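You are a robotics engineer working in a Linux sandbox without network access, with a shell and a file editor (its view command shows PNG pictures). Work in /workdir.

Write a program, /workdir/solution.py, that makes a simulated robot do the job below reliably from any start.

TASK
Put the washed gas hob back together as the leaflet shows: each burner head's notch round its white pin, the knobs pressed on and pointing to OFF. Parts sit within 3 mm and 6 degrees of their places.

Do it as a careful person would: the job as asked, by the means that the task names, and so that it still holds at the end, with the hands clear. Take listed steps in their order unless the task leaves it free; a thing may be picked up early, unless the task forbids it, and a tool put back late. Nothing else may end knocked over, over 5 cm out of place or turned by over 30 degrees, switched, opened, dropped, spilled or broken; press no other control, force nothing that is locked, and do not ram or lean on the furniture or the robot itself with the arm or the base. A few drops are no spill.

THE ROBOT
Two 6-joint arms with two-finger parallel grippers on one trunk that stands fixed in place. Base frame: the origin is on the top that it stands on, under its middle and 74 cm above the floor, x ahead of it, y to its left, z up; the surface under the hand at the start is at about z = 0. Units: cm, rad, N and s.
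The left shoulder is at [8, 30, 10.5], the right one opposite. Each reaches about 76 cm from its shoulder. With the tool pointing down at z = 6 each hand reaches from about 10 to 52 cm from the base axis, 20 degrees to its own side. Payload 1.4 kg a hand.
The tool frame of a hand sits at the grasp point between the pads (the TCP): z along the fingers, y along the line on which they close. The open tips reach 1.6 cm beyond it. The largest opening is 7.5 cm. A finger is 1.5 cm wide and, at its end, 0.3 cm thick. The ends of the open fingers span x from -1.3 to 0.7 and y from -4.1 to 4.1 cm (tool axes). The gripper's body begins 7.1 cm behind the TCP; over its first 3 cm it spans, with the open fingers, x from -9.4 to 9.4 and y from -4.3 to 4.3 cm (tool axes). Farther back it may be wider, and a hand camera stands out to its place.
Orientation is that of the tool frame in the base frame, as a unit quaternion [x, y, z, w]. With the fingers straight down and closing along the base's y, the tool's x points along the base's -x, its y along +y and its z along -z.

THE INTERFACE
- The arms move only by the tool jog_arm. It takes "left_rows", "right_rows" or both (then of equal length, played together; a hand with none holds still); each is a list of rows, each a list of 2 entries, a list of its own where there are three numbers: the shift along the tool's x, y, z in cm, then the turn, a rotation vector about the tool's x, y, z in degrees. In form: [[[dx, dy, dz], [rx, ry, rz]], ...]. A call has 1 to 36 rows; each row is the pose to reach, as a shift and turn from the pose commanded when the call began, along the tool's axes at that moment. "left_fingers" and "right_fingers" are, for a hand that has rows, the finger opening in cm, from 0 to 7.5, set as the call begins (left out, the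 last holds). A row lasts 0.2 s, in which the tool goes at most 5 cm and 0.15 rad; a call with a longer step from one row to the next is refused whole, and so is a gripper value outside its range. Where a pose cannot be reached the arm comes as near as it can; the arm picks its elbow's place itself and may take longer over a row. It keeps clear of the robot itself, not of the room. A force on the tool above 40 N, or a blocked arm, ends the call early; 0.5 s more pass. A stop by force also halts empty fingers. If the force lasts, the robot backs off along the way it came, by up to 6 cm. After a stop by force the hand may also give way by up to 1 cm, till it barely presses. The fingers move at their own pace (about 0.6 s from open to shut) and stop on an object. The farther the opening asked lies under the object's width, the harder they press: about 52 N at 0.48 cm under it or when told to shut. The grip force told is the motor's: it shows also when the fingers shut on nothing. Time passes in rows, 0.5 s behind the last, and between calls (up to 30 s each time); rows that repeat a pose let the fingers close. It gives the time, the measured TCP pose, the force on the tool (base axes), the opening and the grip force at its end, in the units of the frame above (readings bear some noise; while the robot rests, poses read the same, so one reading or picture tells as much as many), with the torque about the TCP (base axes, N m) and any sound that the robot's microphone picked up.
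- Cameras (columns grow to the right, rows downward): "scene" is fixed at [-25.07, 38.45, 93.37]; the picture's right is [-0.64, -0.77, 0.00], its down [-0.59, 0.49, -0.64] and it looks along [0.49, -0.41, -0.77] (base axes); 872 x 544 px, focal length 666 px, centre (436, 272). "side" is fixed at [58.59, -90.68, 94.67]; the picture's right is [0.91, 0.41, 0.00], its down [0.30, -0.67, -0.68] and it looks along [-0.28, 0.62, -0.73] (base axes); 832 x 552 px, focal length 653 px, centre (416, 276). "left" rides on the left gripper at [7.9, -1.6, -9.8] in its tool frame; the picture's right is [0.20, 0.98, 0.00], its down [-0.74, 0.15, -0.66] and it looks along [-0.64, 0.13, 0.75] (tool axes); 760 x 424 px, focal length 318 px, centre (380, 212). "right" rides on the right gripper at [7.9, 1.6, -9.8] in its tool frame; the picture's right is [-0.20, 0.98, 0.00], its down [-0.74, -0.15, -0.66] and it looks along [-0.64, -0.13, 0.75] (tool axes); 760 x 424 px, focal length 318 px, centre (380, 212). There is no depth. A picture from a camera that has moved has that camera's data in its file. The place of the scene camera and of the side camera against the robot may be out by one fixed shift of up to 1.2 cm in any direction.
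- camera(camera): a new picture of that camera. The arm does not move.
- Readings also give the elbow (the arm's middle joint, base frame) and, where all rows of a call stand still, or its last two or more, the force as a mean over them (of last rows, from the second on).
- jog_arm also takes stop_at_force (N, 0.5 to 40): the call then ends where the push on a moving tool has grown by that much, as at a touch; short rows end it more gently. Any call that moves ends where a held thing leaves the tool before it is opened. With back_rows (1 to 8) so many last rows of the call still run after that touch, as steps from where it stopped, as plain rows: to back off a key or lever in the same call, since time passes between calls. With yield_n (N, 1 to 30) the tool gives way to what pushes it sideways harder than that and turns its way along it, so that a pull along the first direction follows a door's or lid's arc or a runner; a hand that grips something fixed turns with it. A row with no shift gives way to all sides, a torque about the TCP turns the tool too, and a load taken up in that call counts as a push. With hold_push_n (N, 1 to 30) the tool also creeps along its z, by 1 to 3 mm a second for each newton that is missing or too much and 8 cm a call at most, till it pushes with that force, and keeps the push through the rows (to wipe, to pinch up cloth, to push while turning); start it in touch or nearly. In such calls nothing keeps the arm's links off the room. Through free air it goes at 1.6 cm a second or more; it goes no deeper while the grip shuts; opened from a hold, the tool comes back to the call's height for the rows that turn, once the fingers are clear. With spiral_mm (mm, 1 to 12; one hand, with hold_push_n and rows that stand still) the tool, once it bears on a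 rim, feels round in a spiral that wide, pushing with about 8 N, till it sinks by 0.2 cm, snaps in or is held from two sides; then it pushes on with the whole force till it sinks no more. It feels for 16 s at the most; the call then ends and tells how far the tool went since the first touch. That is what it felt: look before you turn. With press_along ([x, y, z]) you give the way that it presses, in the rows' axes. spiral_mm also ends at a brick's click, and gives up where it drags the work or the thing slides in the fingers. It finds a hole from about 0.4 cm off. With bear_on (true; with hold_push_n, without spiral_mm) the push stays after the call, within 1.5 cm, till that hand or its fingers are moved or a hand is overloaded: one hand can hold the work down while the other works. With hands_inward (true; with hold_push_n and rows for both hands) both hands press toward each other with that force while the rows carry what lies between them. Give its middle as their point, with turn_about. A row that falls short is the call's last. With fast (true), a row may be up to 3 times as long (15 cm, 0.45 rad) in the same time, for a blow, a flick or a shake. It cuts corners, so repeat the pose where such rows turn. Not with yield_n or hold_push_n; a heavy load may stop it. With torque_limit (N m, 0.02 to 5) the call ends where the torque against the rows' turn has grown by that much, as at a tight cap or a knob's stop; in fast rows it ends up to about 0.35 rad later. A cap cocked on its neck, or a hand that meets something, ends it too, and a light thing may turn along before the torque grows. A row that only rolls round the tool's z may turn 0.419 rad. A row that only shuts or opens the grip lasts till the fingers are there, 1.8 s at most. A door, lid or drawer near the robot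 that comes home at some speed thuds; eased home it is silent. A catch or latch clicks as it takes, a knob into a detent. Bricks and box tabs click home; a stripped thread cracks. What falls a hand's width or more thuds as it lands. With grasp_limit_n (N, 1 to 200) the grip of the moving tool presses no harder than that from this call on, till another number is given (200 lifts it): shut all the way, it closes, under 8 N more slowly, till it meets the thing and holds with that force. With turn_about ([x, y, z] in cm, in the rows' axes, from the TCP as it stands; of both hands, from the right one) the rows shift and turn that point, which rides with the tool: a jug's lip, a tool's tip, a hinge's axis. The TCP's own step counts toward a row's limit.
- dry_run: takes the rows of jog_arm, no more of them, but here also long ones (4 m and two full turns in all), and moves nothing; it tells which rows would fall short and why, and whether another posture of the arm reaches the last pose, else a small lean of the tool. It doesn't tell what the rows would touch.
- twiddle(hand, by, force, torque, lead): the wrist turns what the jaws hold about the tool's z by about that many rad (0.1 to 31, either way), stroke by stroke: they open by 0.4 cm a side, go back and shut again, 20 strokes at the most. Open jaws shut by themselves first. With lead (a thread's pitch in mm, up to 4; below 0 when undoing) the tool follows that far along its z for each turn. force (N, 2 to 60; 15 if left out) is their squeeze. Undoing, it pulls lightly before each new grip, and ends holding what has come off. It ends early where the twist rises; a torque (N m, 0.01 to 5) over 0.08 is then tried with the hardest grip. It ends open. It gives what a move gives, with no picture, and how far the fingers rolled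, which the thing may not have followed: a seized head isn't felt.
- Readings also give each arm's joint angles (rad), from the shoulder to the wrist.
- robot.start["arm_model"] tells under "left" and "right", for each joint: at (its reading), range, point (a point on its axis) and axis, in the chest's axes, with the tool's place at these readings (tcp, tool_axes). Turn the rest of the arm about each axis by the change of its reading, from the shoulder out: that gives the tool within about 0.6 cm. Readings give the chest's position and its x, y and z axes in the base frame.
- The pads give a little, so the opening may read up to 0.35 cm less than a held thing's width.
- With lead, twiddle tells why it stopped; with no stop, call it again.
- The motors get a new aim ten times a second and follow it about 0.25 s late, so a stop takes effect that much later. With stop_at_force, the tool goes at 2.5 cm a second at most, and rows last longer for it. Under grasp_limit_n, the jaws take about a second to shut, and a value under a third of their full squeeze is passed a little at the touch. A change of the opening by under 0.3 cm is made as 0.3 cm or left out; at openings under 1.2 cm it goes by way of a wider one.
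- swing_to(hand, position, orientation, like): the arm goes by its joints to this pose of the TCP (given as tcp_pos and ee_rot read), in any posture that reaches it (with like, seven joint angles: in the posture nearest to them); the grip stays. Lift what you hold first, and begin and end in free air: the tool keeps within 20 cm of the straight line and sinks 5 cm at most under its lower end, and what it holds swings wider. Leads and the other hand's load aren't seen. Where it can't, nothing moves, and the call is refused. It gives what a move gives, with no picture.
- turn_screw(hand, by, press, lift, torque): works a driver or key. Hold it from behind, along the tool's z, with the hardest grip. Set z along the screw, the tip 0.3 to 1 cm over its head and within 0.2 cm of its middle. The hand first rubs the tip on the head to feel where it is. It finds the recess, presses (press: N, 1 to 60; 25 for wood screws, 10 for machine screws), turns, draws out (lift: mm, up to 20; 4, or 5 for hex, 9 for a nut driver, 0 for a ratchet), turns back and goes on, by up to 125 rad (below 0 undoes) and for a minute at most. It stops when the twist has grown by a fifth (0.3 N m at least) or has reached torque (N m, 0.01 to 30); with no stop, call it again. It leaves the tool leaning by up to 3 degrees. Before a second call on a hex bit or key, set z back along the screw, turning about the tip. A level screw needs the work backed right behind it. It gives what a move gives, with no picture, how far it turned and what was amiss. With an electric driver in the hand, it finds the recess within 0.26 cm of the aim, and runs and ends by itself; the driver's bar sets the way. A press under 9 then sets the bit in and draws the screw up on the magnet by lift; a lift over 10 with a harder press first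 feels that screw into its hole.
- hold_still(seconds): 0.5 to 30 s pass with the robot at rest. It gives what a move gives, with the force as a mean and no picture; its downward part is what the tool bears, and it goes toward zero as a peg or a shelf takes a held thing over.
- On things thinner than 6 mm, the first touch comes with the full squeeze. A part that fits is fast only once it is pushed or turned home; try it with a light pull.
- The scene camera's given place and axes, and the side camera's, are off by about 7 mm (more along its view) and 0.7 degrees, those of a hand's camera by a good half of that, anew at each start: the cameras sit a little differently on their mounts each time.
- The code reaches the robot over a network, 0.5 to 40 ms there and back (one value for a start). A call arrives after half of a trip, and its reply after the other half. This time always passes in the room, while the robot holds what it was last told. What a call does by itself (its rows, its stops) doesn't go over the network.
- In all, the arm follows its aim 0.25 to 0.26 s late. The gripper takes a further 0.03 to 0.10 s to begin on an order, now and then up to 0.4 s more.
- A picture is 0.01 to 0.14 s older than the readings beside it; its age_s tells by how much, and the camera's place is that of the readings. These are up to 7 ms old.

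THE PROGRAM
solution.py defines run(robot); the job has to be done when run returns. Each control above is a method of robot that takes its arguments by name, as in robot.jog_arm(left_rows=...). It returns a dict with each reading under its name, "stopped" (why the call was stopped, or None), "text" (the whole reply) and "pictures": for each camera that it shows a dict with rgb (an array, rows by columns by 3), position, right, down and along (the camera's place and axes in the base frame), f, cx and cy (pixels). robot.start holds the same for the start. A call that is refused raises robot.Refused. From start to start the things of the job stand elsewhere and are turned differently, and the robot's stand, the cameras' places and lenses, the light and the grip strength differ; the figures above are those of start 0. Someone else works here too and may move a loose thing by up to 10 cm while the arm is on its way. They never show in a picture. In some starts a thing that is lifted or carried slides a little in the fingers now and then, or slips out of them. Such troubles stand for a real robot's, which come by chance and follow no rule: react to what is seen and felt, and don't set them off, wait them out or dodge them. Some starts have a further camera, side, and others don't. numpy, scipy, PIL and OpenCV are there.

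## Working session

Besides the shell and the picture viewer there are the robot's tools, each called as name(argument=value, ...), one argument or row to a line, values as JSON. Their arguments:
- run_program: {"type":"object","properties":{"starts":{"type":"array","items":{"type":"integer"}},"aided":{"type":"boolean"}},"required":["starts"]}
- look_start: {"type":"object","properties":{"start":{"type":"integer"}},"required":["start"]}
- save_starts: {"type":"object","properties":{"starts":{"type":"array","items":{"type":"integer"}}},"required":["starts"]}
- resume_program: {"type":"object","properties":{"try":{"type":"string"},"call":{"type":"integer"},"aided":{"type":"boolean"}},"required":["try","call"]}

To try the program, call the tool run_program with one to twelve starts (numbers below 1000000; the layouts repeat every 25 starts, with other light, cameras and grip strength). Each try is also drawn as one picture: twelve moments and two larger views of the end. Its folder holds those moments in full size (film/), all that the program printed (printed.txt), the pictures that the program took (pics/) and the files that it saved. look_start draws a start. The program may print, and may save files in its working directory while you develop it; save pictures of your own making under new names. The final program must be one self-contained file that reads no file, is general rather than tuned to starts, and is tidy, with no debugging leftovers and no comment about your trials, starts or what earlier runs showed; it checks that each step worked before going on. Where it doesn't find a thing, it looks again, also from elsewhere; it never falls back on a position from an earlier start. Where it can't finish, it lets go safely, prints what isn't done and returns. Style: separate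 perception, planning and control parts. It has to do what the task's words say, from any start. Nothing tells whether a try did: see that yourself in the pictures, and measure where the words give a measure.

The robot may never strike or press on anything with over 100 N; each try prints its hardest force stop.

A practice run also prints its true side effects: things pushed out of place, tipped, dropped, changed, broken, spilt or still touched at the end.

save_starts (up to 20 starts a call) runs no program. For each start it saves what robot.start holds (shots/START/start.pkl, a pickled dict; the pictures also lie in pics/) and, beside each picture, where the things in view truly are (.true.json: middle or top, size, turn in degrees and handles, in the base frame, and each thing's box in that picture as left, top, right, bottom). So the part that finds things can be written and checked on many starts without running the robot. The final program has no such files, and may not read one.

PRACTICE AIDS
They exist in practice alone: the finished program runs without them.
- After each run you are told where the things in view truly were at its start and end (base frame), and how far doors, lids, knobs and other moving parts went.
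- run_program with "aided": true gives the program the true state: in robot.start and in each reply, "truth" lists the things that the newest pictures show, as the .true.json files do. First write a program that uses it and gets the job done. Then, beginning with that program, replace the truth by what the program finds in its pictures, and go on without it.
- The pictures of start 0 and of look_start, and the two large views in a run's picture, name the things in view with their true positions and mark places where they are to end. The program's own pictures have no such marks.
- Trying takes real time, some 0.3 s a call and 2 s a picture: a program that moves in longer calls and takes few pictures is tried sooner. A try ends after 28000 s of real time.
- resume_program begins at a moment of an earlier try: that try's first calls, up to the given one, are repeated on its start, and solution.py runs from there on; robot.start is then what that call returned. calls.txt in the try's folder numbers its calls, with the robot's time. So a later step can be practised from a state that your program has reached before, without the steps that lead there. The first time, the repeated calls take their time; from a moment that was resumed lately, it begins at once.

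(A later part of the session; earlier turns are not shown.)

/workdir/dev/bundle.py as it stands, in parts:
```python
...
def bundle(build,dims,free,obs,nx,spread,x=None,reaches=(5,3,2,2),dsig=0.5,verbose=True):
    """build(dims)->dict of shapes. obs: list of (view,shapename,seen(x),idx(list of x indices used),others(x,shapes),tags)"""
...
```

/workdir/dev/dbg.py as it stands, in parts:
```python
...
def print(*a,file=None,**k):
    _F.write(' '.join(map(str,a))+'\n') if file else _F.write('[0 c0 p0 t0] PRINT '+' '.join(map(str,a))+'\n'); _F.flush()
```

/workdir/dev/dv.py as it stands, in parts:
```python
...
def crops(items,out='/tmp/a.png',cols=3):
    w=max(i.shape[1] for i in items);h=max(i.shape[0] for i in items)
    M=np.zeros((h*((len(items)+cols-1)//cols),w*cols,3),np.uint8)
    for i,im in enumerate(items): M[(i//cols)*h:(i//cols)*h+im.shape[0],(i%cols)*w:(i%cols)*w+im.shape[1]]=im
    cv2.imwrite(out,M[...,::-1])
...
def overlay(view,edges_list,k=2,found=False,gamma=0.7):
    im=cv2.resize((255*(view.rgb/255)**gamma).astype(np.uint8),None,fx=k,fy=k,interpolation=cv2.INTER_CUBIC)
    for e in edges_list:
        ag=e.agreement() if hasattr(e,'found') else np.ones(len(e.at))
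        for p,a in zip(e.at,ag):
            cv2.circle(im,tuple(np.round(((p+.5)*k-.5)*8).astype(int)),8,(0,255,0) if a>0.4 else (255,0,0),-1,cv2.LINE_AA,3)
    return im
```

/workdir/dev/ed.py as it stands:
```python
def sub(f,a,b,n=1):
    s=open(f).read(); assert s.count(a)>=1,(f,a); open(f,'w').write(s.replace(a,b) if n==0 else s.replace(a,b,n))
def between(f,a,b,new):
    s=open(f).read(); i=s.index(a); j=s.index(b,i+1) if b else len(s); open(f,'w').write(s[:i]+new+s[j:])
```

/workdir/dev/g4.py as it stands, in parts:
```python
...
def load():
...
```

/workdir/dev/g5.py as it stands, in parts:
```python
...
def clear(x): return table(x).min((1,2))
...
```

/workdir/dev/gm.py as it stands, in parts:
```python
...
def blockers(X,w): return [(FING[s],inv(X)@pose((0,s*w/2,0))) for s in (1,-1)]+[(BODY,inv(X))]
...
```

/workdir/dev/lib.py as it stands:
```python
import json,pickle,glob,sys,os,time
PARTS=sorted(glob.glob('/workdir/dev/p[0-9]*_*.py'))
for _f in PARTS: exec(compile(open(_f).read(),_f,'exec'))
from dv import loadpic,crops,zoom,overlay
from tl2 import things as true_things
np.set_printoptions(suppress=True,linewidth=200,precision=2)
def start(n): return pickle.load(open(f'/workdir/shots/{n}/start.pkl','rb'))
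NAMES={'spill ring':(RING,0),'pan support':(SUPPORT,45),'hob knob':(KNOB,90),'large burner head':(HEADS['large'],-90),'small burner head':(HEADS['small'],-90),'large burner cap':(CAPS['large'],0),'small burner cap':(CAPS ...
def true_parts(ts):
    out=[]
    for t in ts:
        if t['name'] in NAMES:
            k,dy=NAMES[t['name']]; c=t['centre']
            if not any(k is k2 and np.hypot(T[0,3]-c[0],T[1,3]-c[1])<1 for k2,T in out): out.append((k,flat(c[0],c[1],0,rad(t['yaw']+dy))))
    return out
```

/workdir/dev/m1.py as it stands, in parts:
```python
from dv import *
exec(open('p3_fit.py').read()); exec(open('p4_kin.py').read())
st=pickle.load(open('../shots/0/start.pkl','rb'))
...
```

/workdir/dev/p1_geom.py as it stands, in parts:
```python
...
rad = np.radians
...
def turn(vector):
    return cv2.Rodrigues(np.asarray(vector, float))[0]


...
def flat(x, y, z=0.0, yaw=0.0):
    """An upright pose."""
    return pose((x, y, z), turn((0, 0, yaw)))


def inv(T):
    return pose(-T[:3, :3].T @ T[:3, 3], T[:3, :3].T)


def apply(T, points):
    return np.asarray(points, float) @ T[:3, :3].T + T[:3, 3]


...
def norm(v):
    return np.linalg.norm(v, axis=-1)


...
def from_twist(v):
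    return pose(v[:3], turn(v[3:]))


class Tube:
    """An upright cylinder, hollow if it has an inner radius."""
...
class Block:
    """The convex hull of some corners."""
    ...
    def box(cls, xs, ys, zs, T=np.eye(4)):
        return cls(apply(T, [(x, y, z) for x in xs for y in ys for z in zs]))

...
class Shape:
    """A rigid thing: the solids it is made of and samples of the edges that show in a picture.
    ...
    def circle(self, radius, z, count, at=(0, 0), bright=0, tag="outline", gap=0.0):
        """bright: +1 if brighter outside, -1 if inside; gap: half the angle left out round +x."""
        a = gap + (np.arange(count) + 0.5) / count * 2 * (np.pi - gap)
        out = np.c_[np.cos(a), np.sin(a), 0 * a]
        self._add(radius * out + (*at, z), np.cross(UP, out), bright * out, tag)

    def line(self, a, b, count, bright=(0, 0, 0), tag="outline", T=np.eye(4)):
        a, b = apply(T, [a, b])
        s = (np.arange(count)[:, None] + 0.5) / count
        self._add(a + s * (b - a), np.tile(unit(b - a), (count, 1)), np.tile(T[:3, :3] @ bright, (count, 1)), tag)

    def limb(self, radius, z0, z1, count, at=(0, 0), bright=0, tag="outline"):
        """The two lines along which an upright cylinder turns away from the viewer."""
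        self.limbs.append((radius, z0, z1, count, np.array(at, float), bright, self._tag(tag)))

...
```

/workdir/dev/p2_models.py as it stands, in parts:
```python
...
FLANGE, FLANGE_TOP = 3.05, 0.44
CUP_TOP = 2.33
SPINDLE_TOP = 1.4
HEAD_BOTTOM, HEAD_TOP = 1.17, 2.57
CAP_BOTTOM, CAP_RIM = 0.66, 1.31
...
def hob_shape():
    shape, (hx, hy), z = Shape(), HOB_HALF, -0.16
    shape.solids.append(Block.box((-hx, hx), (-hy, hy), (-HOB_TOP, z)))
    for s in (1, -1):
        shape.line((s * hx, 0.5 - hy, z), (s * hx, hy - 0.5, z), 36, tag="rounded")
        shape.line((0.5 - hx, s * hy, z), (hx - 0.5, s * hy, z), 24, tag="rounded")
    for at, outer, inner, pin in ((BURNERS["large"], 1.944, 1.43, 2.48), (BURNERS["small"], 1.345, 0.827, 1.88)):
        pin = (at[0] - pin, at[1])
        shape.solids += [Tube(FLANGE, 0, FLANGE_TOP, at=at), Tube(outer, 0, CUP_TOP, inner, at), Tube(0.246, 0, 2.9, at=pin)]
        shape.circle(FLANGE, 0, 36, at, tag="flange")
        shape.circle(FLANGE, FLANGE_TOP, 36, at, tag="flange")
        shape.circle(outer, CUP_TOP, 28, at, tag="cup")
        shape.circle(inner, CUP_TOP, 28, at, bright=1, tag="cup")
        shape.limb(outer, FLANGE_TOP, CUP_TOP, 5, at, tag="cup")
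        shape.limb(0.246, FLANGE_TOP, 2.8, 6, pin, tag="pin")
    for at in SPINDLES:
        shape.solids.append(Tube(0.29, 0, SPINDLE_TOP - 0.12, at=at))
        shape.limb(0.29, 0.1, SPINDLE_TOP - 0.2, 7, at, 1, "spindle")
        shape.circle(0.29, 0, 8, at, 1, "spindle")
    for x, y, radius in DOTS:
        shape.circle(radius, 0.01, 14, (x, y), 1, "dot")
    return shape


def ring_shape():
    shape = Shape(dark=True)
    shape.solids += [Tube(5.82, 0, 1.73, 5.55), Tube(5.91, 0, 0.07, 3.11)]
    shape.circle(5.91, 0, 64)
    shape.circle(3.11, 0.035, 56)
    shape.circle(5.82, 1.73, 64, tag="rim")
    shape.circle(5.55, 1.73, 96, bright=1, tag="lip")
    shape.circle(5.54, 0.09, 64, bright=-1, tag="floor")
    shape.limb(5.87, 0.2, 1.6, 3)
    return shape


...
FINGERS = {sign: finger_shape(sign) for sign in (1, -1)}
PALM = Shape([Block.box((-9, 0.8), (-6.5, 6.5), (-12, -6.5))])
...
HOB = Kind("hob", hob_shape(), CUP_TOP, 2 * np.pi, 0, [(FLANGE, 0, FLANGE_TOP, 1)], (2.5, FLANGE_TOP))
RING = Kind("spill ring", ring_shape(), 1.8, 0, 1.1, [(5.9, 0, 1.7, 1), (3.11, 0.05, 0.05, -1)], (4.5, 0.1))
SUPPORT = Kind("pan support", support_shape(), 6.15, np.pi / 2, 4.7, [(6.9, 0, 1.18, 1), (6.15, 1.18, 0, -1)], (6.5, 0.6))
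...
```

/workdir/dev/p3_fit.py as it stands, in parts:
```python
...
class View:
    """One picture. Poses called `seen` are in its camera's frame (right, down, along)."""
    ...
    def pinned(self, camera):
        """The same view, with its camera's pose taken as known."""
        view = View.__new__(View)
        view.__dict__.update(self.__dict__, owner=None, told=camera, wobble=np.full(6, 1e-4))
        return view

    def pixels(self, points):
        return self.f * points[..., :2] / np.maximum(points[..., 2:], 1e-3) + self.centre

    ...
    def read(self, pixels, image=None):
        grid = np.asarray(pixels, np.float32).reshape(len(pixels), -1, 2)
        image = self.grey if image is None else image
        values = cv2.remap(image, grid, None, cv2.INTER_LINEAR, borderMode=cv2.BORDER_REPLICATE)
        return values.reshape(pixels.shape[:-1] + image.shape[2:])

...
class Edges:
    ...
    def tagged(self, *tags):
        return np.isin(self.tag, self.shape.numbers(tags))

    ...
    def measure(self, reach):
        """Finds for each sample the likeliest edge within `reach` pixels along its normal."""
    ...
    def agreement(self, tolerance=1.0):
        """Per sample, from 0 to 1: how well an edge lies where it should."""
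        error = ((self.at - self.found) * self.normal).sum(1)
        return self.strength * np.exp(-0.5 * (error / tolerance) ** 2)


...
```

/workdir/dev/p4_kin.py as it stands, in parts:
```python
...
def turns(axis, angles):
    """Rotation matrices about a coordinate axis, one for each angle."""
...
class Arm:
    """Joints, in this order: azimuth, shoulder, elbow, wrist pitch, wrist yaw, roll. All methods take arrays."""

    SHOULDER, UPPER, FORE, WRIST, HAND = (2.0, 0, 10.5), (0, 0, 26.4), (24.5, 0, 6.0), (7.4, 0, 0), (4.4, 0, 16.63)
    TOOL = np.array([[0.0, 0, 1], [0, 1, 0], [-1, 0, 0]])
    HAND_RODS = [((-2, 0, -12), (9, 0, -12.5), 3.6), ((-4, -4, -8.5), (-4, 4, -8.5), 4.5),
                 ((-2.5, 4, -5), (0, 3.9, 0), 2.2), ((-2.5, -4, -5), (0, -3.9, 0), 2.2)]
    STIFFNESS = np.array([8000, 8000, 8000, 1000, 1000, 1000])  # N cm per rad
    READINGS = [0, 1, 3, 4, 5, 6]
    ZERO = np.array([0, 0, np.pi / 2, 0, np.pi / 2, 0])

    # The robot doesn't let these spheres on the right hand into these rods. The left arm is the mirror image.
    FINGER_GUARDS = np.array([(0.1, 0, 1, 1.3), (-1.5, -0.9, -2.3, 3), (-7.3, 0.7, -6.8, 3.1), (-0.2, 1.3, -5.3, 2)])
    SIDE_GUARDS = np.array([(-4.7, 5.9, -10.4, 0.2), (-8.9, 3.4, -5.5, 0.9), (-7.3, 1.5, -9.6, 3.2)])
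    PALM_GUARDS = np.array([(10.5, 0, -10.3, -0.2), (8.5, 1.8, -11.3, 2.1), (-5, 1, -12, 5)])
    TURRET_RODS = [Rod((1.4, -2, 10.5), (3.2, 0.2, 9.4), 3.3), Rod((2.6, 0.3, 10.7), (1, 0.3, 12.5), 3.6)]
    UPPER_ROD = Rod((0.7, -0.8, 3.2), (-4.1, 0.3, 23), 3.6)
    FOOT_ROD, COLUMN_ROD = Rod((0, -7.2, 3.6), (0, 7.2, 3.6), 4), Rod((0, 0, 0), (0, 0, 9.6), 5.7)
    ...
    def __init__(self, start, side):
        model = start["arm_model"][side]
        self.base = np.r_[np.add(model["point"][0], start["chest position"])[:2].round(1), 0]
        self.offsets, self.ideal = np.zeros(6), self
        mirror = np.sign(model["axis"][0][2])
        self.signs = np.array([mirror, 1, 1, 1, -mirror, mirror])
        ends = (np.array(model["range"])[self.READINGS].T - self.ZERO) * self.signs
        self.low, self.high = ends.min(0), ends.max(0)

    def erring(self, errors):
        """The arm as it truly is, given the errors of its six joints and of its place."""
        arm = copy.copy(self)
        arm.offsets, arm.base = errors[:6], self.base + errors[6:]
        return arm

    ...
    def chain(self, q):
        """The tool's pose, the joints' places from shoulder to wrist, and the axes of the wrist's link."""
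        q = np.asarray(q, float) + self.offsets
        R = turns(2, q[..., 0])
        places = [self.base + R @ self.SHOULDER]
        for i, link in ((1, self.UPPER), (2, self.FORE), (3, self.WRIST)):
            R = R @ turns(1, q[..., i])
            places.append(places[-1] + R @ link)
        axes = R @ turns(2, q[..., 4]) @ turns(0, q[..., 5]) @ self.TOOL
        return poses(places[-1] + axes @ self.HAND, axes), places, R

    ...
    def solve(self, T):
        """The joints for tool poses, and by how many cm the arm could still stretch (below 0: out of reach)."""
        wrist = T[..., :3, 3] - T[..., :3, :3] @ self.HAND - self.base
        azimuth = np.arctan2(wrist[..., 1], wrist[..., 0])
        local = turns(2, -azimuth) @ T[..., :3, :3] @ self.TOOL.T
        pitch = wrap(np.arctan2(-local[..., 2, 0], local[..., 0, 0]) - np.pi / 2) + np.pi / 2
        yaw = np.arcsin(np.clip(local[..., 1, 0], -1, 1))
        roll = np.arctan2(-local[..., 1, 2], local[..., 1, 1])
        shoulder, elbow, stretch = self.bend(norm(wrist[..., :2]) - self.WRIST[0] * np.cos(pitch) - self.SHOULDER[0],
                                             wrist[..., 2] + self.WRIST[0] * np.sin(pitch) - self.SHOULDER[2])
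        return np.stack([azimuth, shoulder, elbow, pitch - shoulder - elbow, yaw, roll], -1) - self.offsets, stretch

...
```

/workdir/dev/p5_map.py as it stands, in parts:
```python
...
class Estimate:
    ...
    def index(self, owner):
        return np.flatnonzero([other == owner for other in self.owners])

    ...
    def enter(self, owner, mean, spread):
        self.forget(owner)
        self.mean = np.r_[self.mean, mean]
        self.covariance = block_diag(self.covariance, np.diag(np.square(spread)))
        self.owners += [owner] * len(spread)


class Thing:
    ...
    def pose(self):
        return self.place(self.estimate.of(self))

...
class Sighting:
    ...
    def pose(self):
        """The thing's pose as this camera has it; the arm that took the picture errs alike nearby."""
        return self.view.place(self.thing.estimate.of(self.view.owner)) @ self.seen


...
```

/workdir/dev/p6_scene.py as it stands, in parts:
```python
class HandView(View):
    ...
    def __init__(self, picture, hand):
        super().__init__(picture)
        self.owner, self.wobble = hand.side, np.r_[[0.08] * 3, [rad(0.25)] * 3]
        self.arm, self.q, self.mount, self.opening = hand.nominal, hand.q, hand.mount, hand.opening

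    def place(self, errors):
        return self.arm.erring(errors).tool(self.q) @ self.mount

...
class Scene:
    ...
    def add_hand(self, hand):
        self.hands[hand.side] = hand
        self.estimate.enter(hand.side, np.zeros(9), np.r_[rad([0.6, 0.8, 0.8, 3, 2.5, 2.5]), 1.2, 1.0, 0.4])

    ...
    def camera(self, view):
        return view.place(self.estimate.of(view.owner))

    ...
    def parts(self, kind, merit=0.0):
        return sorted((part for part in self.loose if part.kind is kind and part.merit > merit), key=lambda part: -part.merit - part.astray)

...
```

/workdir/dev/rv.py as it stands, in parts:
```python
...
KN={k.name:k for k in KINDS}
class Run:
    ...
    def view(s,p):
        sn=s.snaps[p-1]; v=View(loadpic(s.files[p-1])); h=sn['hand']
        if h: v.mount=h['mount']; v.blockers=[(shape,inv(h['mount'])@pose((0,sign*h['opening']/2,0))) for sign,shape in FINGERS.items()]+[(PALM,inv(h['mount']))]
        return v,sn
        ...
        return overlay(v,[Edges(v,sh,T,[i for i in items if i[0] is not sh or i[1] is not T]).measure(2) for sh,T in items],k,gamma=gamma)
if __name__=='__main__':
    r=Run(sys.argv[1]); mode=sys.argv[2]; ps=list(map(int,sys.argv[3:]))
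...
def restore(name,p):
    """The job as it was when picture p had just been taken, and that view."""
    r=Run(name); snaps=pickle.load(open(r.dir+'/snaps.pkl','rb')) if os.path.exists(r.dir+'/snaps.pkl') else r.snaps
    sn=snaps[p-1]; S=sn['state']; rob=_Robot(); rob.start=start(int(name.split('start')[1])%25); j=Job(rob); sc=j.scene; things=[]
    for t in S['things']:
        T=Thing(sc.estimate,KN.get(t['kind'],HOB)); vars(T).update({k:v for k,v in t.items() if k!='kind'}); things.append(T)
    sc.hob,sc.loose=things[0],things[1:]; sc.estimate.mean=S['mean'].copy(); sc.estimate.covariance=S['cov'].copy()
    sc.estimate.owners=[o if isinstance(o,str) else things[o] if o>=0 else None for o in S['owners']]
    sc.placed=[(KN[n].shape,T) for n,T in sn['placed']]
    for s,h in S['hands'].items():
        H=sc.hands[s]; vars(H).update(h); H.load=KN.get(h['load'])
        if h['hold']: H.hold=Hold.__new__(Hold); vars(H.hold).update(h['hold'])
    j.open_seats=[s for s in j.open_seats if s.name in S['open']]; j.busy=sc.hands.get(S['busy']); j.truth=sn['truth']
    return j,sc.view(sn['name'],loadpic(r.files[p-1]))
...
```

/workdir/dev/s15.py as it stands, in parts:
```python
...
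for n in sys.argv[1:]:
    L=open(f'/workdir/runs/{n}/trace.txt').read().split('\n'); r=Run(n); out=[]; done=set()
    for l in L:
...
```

View /tmp/a.png

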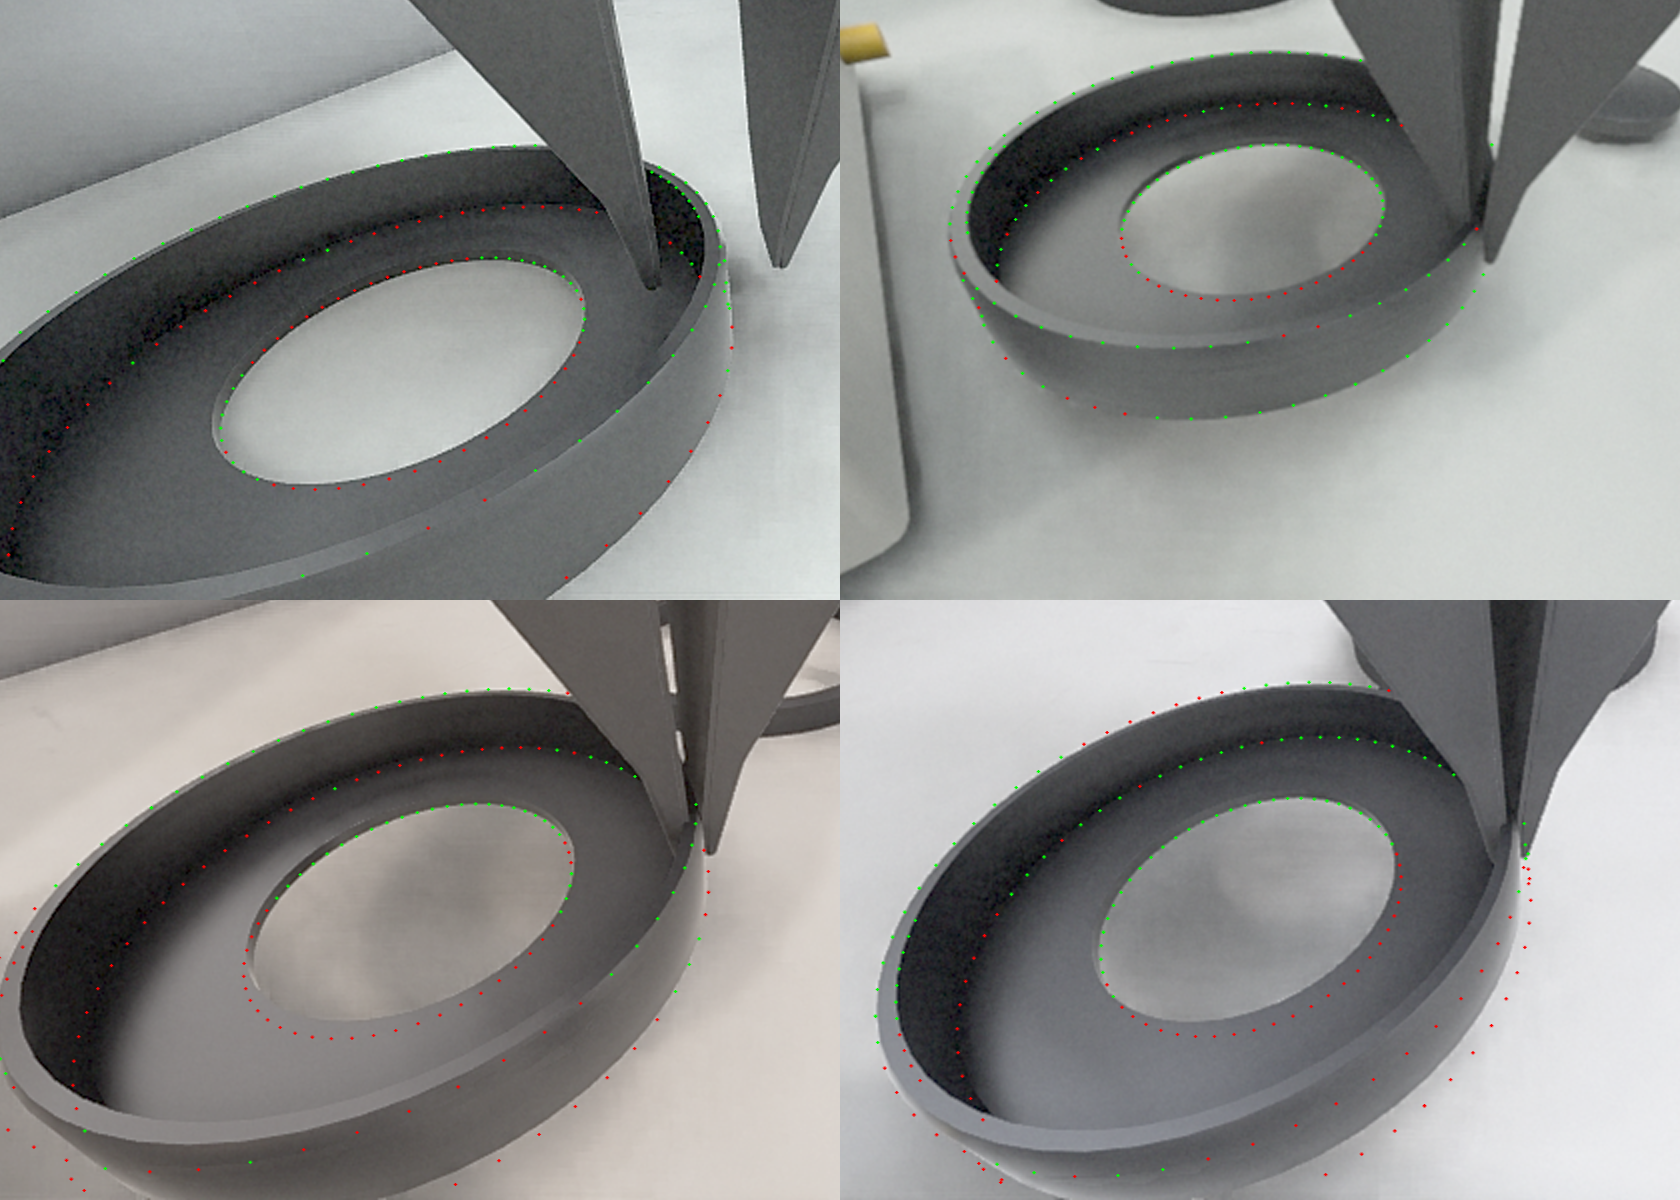

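```bash
cd /workdir/dev; cat ed.py; cat > /tmp/e.py <<'E'
from ed import *
f='p4_kin.py'
sub(f,"self.offsets, self.ideal = np.zeros(6), self","self.offsets, self.stand, self.ideal = np.zeros(6), np.eye(3), self")
sub(f,'''        """The arm as it truly is, given the errors of its six joints and of its place."""
        arm = copy.copy(self)
        arm.offsets, arm.base = errors[:6], self.base + errors[6:]
''','''        """The arm as it truly is, given the errors of its six joints, of its place and of how upright it stands."""
        arm = copy.copy(self)
        arm.offsets, arm.base, arm.stand = errors[:6], self.base + errors[6:9], turn((*errors[9:], 0))
''')
sub(f,"        R = turns(2, q[..., 0])\n        places","        R = self.stand @ turns(2, q[..., 0])\n        places")
sub(f,"wrist = T[..., :3, 3] - T[..., :3, :3] @ self.HAND - self.base\n","wrist = (T[..., :3, 3] - T[..., :3, :3] @ self.HAND - self.base) @ self.stand\n")
sub(f,"local = turns(2, -azimuth) @ T[..., :3, :3] @ self.TOOL.T","local = turns(2, -azimuth) @ self.stand.T @ T[..., :3, :3] @ self.TOOL.T")
sub(f,"    READINGS = [0, 1, 3, 4, 5, 6]\n","""    USUAL_ERRORS = np.r_[rad([0, 0.9, 0.3, 0, 0, 0]), 0.4, 0, -0.2, rad([0, -1.0])]
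    ERROR_SPREADS = np.r_[rad([0.6, 0.7, 0.8, 3, 2.5, 2.5]), 1.0, 0.8, 0.4, rad([0.4, 0.7])]
    READINGS = [0, 1, 3, 4, 5, 6]
""")
f='p6_scene.py'
sub(f,"self.estimate.enter(hand.side, np.zeros(9), np.r_[rad([0.6, 0.8, 0.8, 3, 2.5, 2.5]), 1.2, 1.0, 0.4])","self.estimate.enter(hand.side, Arm.USUAL_ERRORS, Arm.ERROR_SPREADS)")
sub(f,"np.r_[[0.08] * 3, [rad(0.25)] * 3]","np.r_[[0.1] * 3, [rad(0.3)] * 3]")
f='rv.py'
sub(f,"    sc.placed=[(KN[n]","""    for s in sc.hands:
        if len(sc.estimate.index(s))==9:
            E=sc.estimate; E.mean=np.r_[E.mean,0,0]; E.covariance=block_diag(E.covariance,np.eye(2)*float(os.environ.get('TILT',1e-5))**2); E.owners+=[s,s]
    sc.placed=[(KN[n]""")
E
PYTHONPATH=. python3 /tmp/e.py; cat bundle.py | head -60
```

```text
def sub(f,a,b,n=1):
    s=open(f).read(); assert s.count(a)>=1,(f,a); open(f,'w').write(s.replace(a,b) if n==0 else s.replace(a,b,n))
def between(f,a,b,new):
    s=open(f).read(); i=s.index(a); j=s.index(b,i+1) if b else len(s); open(f,'w').write(s[:i]+new+s[j:])
from dv import *
exec(open('p3_fit.py').read())
def bundle(build,dims,free,obs,nx,spread,x=None,reaches=(5,3,2,2),dsig=0.5,verbose=True):
    """build(dims)->dict of shapes. obs: list of (view,shapename,seen(x),idx(list of x indices used),others(x,shapes),tags)"""
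    x=np.zeros(nx) if x is None else x.copy(); d0=dict(dims); dims=dict(dims); nf=len(free)
    for reach in reaches:
        S=build(dims)
        E=[Edges(o[0],S[o[1]],o[2](x),o[4](x,S),o[5]).measure(reach) for o in obs]
        for scale in (reach/2,reach/4):
            S=build(dims); Sd=[build({**dims,k:dims[k]+1e-3}) for k in free]
            H=np.diag(np.r_[1/np.asarray(spread)**2,np.ones(nf)/dsig**2]); g=H@np.r_[x,[dims[k]-d0[k] for k in free]]
            tot=[]
            for o,e in zip(obs,E):
                if not len(e.at): continue
                def res(sh,xx):
                    T=o[2](xx); P=sh[o[1]].edges(inv(T)[:3,3])[e.index,:3]
                    return ((o[0].pixels(apply(T,P))-e.found)*e.normal).sum(1)
                r=res(S,x); J=[]
                for i in o[3]:
                    xx=x.copy(); xx[i]+=1e-4; J.append((res(S,xx)-r)/1e-4)
                for s in Sd: J.append((res(s,x)-r)/1e-3)
                J=np.array(J); ii=np.r_[o[3],nx+np.arange(nf)].astype(int)
                w=e.strength/(1+(r/scale)**2)**2/0.49
                H[np.ix_(ii,ii)]+=(J*w)@J.T; g[ii]+=(J*w)@r; tot.append(r[e.strength>0.3])
            st=np.linalg.solve(H,g); x-=st[:nx]
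            for i,k in enumerate(free): dims[k]-=st[nx+i]
        if verbose: print('reach',reach,'median |r|',np.median(np.abs(np.concatenate(tot))).round(3))
    sd=np.sqrt(np.diag(np.linalg.inv(H)))[nx:]
    if verbose: print(', '.join(f'{k}={dims[k]:.3f}'+(f'(±{s:.2f})' if s>0.02 else '') for k,s in zip(free,sd)))
    S=build(dims)
    E=[Edges(o[0],S[o[1]],o[2](x),o[4](x,S),o[5]).measure(2) for o in obs]
    return dims,x,E
```

```bash
cd /workdir/dev; cat > s18.py <<'E'
from rv import *
import re
src=open('bundle.py').read(); exec(src[src.index('def bundle'):])
obs0=[]
for n in ['019_start%d'%s for s in (14,15,17,18,21,23)]:
    L=open(f'/workdir/runs/{n}/trace.txt').read().split('\n')
    ps=[int(m[1]) for l in L if (m:=re.match(r'\[\d+ c\d+ p(\d+) t\d+\] +watch spill',l))]
    ps=sorted(set(ps+[p+1 for p in ps if p+1 not in ps]))
    for p in ps:
        j,v=restore(n,p); sc=j.scene; h=sc.hands[v.owner]
        e=inv(v.mount)@h.held if h.load else inv(sc.camera(v))@min(sc.parts(RING),key=lambda q:norm(q.pose[:2,3]-sc.camera(v)[:2,3])).pose
        s=max((measure(v,RING,e,a,rad(b)) for a,b in((.15,1),(.4,3),(.7,3))),key=lambda s:s.score)
        if s.score>.55: v.layers.clear(); obs0.append((v.pinned(np.eye(4)),s.seen))
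pickle.dump([(dict(rgb=v.rgb.astype(np.uint8),f=v.f,centre=v.centre,blockers=[T for _,T in v.blockers[:3]]),T) for v,T in obs0],open('/tmp/rings.pkl','wb')); print(len(obs0))
E
python3 s18.py; cat > s19.py <<'E'
from rv import *
src=open('bundle.py').read(); exec(src[src.index('def bundle'):])
O=[]
for d,T in pickle.load(open('/tmp/rings.pkl','rb')):
    v=View(dict(rgb=d['rgb'],f=d['f'],cx=d['centre'][0]+.5,cy=d['centre'][1]+.5,right=[1,0,0],down=[0,1,0],along=[0,0,1],position=[0,0,0]))
    v.blockers=list(zip([FINGERS[1],FINGERS[-1],PALM],d['blockers'])); O.append((v,T))
def build(d):
    shape = Shape(dark=True)
    shape.solids += [Tube(min(d['top'],d['bot']), 0, d['h'], d['lip']), Tube(d['bot'], 0, .05, d['hole']), Tube(5.7, 0, d['t'], d['hole2'])]
    shape.circle(d['bot'], 0, 64)
    shape.circle(d['hole'], 0, 56,tag='hole')
    shape.circle(d['hole2'], d['t'], 56,tag='hole2')
    shape.circle(d['top'], d['h'], 64, tag="rim")
    shape.circle(d['lip'], d['h'], 96, bright=1, tag="lip")
    shape.circle(d['fl'], d['flz'], 64, bright=-1, tag="floor")
    shape.limb(d['limb'], 0.2, 1.6, 3,tag='limb')
    return {'r':shape}
D=dict(bot=5.91,hole=3.11,hole2=3.11,t=.15,top=5.82,h=1.73,lip=5.55,fl=5.54,flz=.16,limb=5.87)
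obs=[(v,'r',(lambda x,T=T,i=i: T@from_twist(np.r_[x[5*i:5*i+5],0])),list(range(5*i,5*i+5)),lambda x,S:(),None) for i,(v,T) in enumerate(O)]
dims,x,E=bundle(build,D,[k for k in D if k!='top'],obs,5*len(O),[.3,.3,.3,.05,.05]*len(O),reaches=(5,4,3,3,2,2))
sh=E[0].shape
print({t:round(float(np.concatenate([e.agreement()[e.tagged(t)] for e in E]).mean()),2) for t in sh.tags})
print(np.sort([e.agreement().mean() for e in E]).round(2))
ims=[]
for i in (2,7,14,27):
    v,T=O[i]; im=overlay(v,[E[i]],2,gamma=.5); c=2*v.pixels(T[None,:3,3])[0].astype(int); x0=np.clip(c[0]-420,0,im.shape[1]-840)
    ims.append(im[:600,x0:x0+840][::-1,::-1])
crops(ims,cols=2)
E
python3 s19.py
```

```text
53
reach 5 median |r| 0.311
reach 4 median |r| 0.248
reach 3 median |r| 0.198
reach 3 median |r| 0.187
reach 2 median |r| 0.137
reach 2 median |r| 0.122
bot=5.922, hole=3.162, hole2=3.153, t=0.279, h=1.791, lip=5.560, fl=5.465, flz=0.278, limb=5.874
{'outline': 0.71, 'hole': 0.95, 'hole2': 0.9, 'rim': 0.88, 'lip': 0.99, 'floor': 0.57, 'limb': 0.84}
[0.62 0.72 0.73 0.74 0.75 0.76 0.76 0.78 0.78 0.78 0.78 0.79 0.8  0.8  0.8  0.8  0.81 0.81 0.82 0.82 0.82 0.82 0.82 0.82 0.83 0.83 0.83 0.83 0.84 0.84 0.84 0.84 0.85 0.85 0.85 0.85 0.85 0.86 0.86
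 0.87 0.87 0.87 0.87 0.88 0.89 0.89 0.91 0.91 0.93 0.93 0.93 0.93 0.93]
```

View /tmp/a.png

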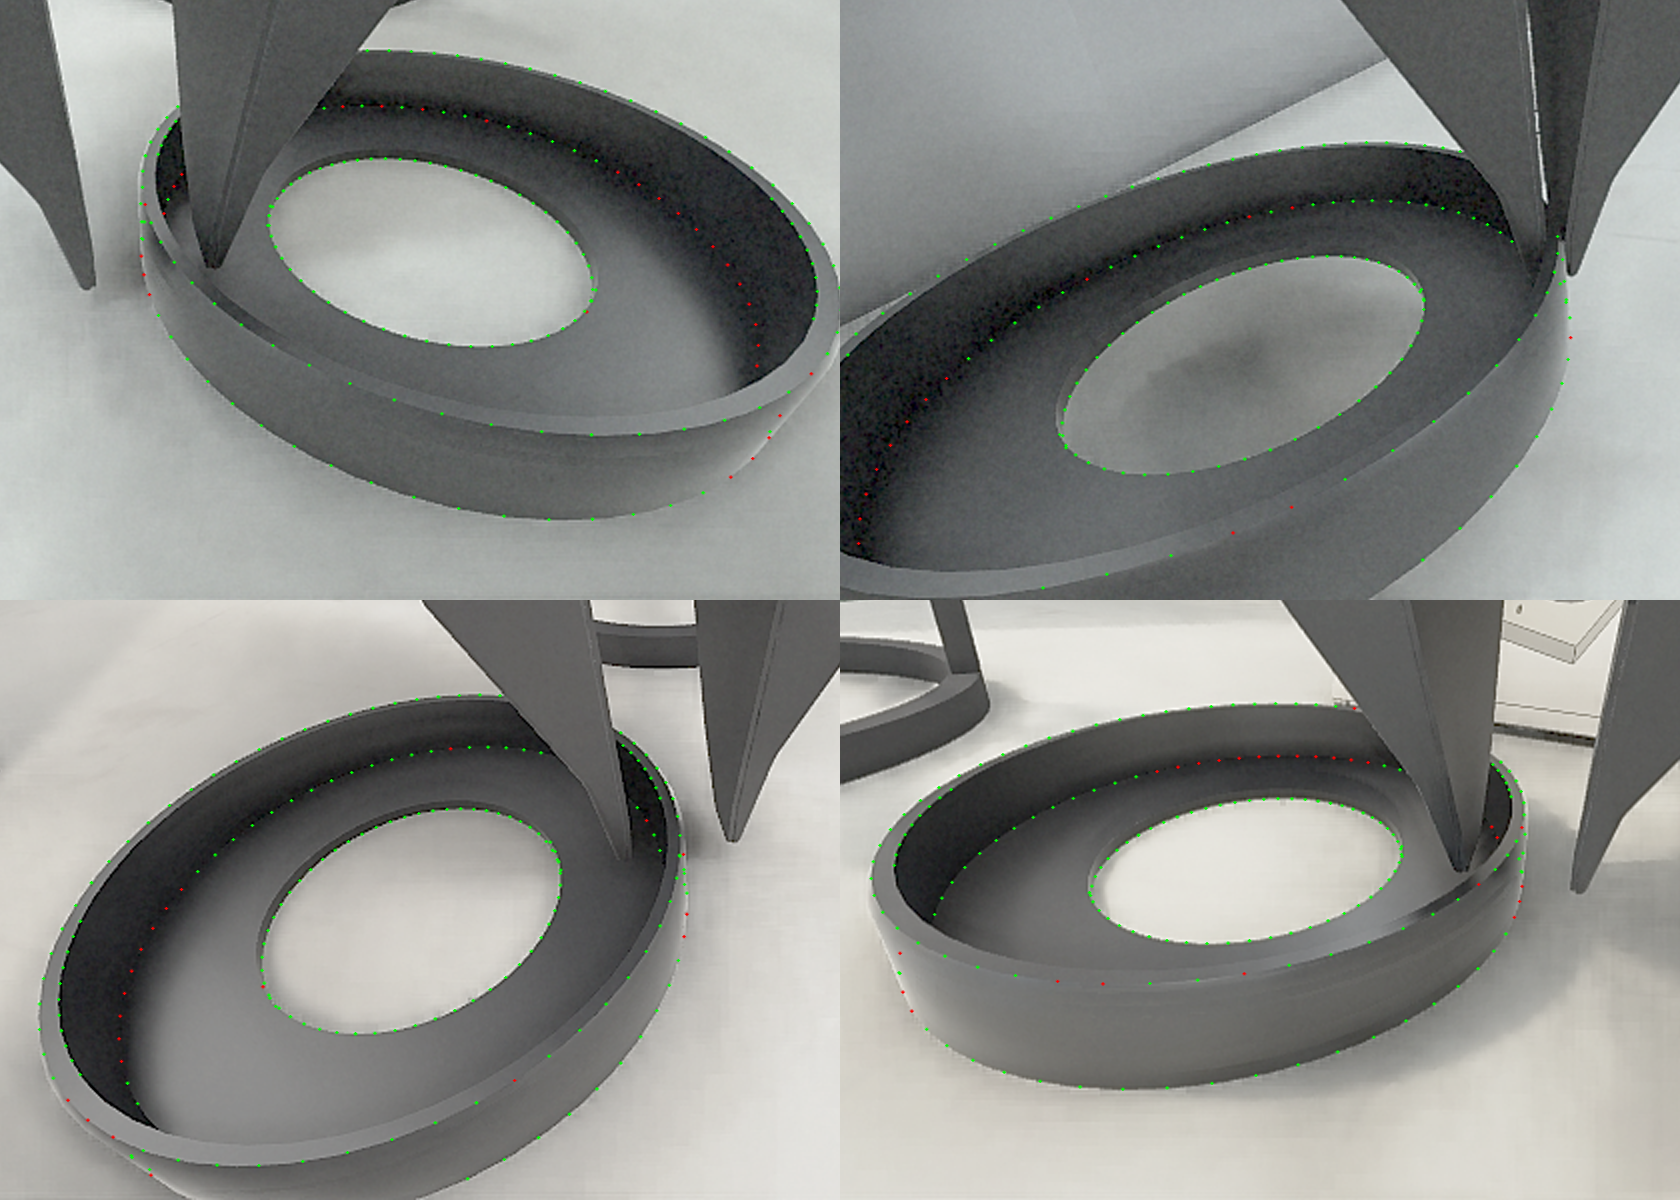

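```bash
cd /workdir/dev; cat > /tmp/e.py <<'E'
from ed import *
f='p2_models.py'
between(f,"    shape.solids += [Tube(5.82, 0, 1.73","    return shape\n\n\ndef support_shape",'''    shape.solids += [Tube(5.82, 0, RING_TOP, 5.56), Tube(5.92, 0, 0.05, 3.16), Tube(5.7, 0, 0.28, 3.16)]
    shape.circle(5.92, 0, 64)
    shape.circle(3.16, 0, 56)
    shape.circle(3.16, 0.28, 56)
    shape.circle(5.82, RING_TOP, 64, tag="rim")
    shape.circle(5.56, RING_TOP, 96, bright=1, tag="lip")
    shape.circle(5.465, 0.28, 48, bright=-1, tag="floor")
    shape.limb(5.874, 0.2, 1.6, 3)
''')
sub(f,"CUP_TOP = 2.33\n","CUP_TOP = 2.33\nRING_TOP = 1.79\n")
sub(f,'ring_shape(), 1.8, 0, 1.1, [(5.9, 0, 1.7, 1), (3.11, 0.05, 0.05, -1)], (4.5, 0.1))','ring_shape(), RING_TOP, 0, 1.1, [(5.9, 0, 1.7, 1), (3.16, 0.28, 0, -1)], (4.5, 0.28))')
E
PYTHONPATH=. python3 /tmp/e.py
cat > s18.py <<'E'
from rv import *
import re
out={}
for n in sys.argv[2:]:
    L=open(f'/workdir/runs/{n}/trace.txt').read().split('\n'); W={}
    for l in L:
        if m:=re.match(r'\[\d+ c\d+ p(\d+) t\d+\] +watch (.*) sc',l): W[int(m[1])]=KN[m[2]]
    for p in list(W):
        if p+1 not in W: W[p+1]=W[p]
    for p,kind in W.items():
        if kind is RING: continue
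        j,v=restore(n,p); sc=j.scene; h=sc.hands.get(v.owner)
        if not h: continue
        if h.load: e=inv(v.mount)@h.held
        else:
            part=min(sc.parts(kind),key=lambda q:norm(q.pose[:2,3]-(sc.camera(v)@inv(v.mount))[:2,3]),default=None)
            if not part or not part.examined: continue
            e=inv(sc.camera(v))@part.pose
        s=max((measure(v,kind,e,a,rad(b)) for a,b in((.15,1),(.5,3))),key=lambda s:s.score)
        if s.score>.6: out.setdefault(kind.name,[]).append((dict(rgb=v.rgb.astype(np.uint8),f=v.f,centre=v.centre,blockers=[T for _,T in v.blockers[:3]]),s.seen))
pickle.dump(out,open(sys.argv[1],'wb')); print({k:len(v) for k,v in out.items()})
E
python3 s18.py /tmp/cu1.pkl 019_start14 019_start15 019_start17 & python3 s18.py /tmp/cu2.pkl 019_start18 019_start21 019_start23; wait; python3 - <<'E'
from lib import *
for t in true_things(0):
    if t['name'] in NAMES: print(t['name'],t['size'],t['centre'][2])
E
```

```text
{'large burner head': 9, 'small burner head': 10, 'large burner cap': 9, 'small burner cap': 9, 'pan support': 17, 'knob': 20}
{'large burner head': 10, 'small burner head': 11, 'large burner cap': 9, 'small burner cap': 12, 'pan support': 25, 'knob': 17}
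spill ring [11.8, 11.8, 1.8] 0.9
large burner head [5.6, 5.6, 2.6] 1.3
large burner cap [5.8, 5.8, 1.5] 0.8
pan support [13.8, 13.8, 6.2] 3.1
spill ring [11.8, 11.8, 1.8] 0.9
small burner head [4.5, 4.4, 2.6] 1.3
small burner cap [4.6, 4.6, 1.5] 0.8
pan support [13.8, 13.8, 6.2] 3.1
hob knob [3.6, 3.6, 2.9] 1.5
hob knob [3.6, 3.6, 2.9] 1.5
```

```bash
cd /workdir/dev; cat > s20.py <<'E'
from rv import *
src=open('bundle.py').read(); exec(src[src.index('def bundle'):])
ALL={}
for f in ('/tmp/cu1.pkl','/tmp/cu2.pkl'):
    for k,l in pickle.load(open(f,'rb')).items(): ALL.setdefault(k,[]).extend(l)
def views(name):
    O=[]
    for d,T in ALL[name]:
        v=View(dict(rgb=d['rgb'],f=d['f'],cx=d['centre'][0]+.5,cy=d['centre'][1]+.5,right=[1,0,0],down=[0,1,0],along=[0,0,1],position=[0,0,0]))
        v.blockers=list(zip([FINGERS[1],FINGERS[-1],PALM],d['blockers'])); O.append((v,T))
    return O
def go(name,build,D,fixed,pick,w):
    O=views(name); obs=[(v,'r',(lambda x,T=T,i=i: T@from_twist(x[6*i:6*i+6])),list(range(6*i,6*i+6)),lambda x,S:(),None) for i,(v,T) in enumerate(O)]
    print(name); dims,x,E=bundle(build,D,[k for k in D if k not in fixed],obs,6*len(O),[.3,.3,.3,.03,.03,.03 if KN[name].period else 1e-4]*len(O),reaches=(3,2,2),dsig=.2)
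    print({t:round(float(np.concatenate([e.agreement()[e.tagged(t)] for e in E]).mean()),2) for t in E[0].shape.tags}, np.sort([e.agreement().mean() for e in E]).round(2))
    ims=[]
    for i in pick:
        v,T=O[i]; k=3 if w<100 else 2; im=overlay(v,[E[i]],k,gamma=.5); c=k*v.pixels(apply(T,[(0,0,KN[name].height/2)]))[0].astype(int); x0,y0=np.clip(c-k*w,0,np.array(im.shape[1::-1])-2*k*w)
        ims.append(cv2.resize(im[y0:y0+2*k*w,x0:x0+2*k*w][::-1,::-1],(420,420)))
    return ims
def cap(d):
    shape = Shape(dark=True)
    shape.solids += [Tube(min(d['r'],d['r0']), d['b'], d['h']), Tube(.9, 0, d['b'])]
    shape.circle(d['r0'], d['b'], 56); shape.circle(d['r'], d['h'], 56, tag="rim"); shape.limb(d['r'], d['b'], d['h'], 2,tag='limb')
    return {'r':shape}
def support(d):
    shape = Shape(dark=True)
    inner, outer, hoop, post, end, tip, half, under, top = (d[k] for k in 'inner outer hoop post end tip half under top'.split())
    shape.solids.append(Tube(outer, 0.03, hoop, inner))
    for radius in (inner, outer):
        for z in (0.03, hoop): shape.circle(radius, z, 56)
    for k in range(4):
        T = flat(0, 0, 0, k * np.pi / 2)
        shape.solids += [Block.box((tip, end), (-half, half), (under, top), T), Block.box((post, end), (-half, half), (0.03, top), T)]
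        for y in (-half, half):
            for a, b, count in (((tip, top), (end, top), 7), ((tip, under), (post, under), 6), ((tip, under), (tip, top), 1), ((end, hoop), (end, top), 6), ((post, hoop), (post, under), 6)):
                shape.line((a[0], y, a[1]), (b[0], y, b[1]), count, tag="prong", T=T)
        for x, z in ((tip, under), (tip, top), (end, top)): shape.line((x, -half, z), (x, half, z), 1, tag="prong", T=T)
    return {'r':shape}
def same(k): return lambda d:{'r':k.shape}
if __name__=='__main__':
    ims=go('large burner cap',cap,dict(r=2.9,r0=2.9,b=.66,h=1.31),('r','h'),(1,2,7,14),75)+go('small burner cap',cap,dict(r=2.3,r0=2.3,b=.66,h=1.31),('r','h'),(1,2,8,14),65)
    ims+=go('pan support',support,dict(inner=6.154,outer=6.9,hoop=1.185,post=6.19,end=6.88,tip=2.045,half=.367,under=5.04,top=6.13),('outer',),(2,7),170)
    for k in ('knob','large burner head'): ims+=go(k,same(KN[k]),{},(),(2,8,12),70)
    crops(ims,cols=4)
E
python3 s20.py
```

```text
large burner cap
reach 3 median |r| 0.116
reach 2 median |r| 0.103
reach 2 median |r| 0.102
r0=2.884, b=0.631
{'outline': 0.57, 'rim': 0.95, 'limb': 0.69} [0.73 0.74 0.75 0.76 0.76 0.76 0.77 0.77 0.79 0.8  0.8  0.81 0.9  0.91 0.92 0.94 0.95 0.96]
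small burner cap
reach 3 median |r| 0.133
reach 2 median |r| 0.123
reach 2 median |r| 0.119
r0=2.289, b=0.637
{'outline': 0.66, 'rim': 0.88, 'limb': 0.76} [0.55 0.59 0.63 0.66 0.69 0.74 0.77 0.8  0.8  0.85 0.85 0.86 0.87 0.88 0.88 0.9  0.92 0.92 0.92 0.96 0.99]
pan support
reach 3 median |r| 0.251
reach 2 median |r| 0.239
reach 2 median |r| 0.225
inner=6.076, hoop=1.094, post=6.183, end=6.853, tip=2.014, half=0.380, under=4.976, top=6.061
{'outline': 0.87, 'prong': 0.92} [0.84 0.84 0.85 0.86 0.86 0.86 0.87 0.87 0.87 0.87 0.87 0.88 0.88 0.88 0.88 0.88 0.89 0.89 0.89 0.89 0.9  0.9  0.9  0.91 0.91 0.91 0.91 0.91 0.91 0.91 0.91 0.91 0.92 0.92 0.92 0.92 0.92 0.92 0.93
 0.94 0.94 0.95]
knob
reach 3 median |r| 0.183
reach 2 median |r| 0.169
reach 2 median |r| 0.165

{'outline': 0.9, 'bar': 0.86, 'mark': 0.93} [0.79 0.79 0.82 0.86 0.87 0.87 0.88 0.88 0.88 0.89 0.89 0.89 0.89 0.9  0.9  0.9  0.9  0.9  0.9  0.91 0.91 0.92 0.92 0.92 0.92 0.92 0.92 0.93 0.93 0.93 0.93 0.94 0.94 0.94 0.95 0.95 0.96]
large burner head
reach 3 median |r| 0.117
reach 2 median |r| 0.114
reach 2 median |r| 0.114

{'outline': 0.84, 'recess': 0.89, 'dot': 0.98, 'slot': 0.95, 'notch': 0.85} [0.83 0.85 0.86 0.87 0.87 0.88 0.89 0.9  0.9  0.91 0.92 0.92 0.92 0.92 0.93 0.93 0.93 0.93 0.94]
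```

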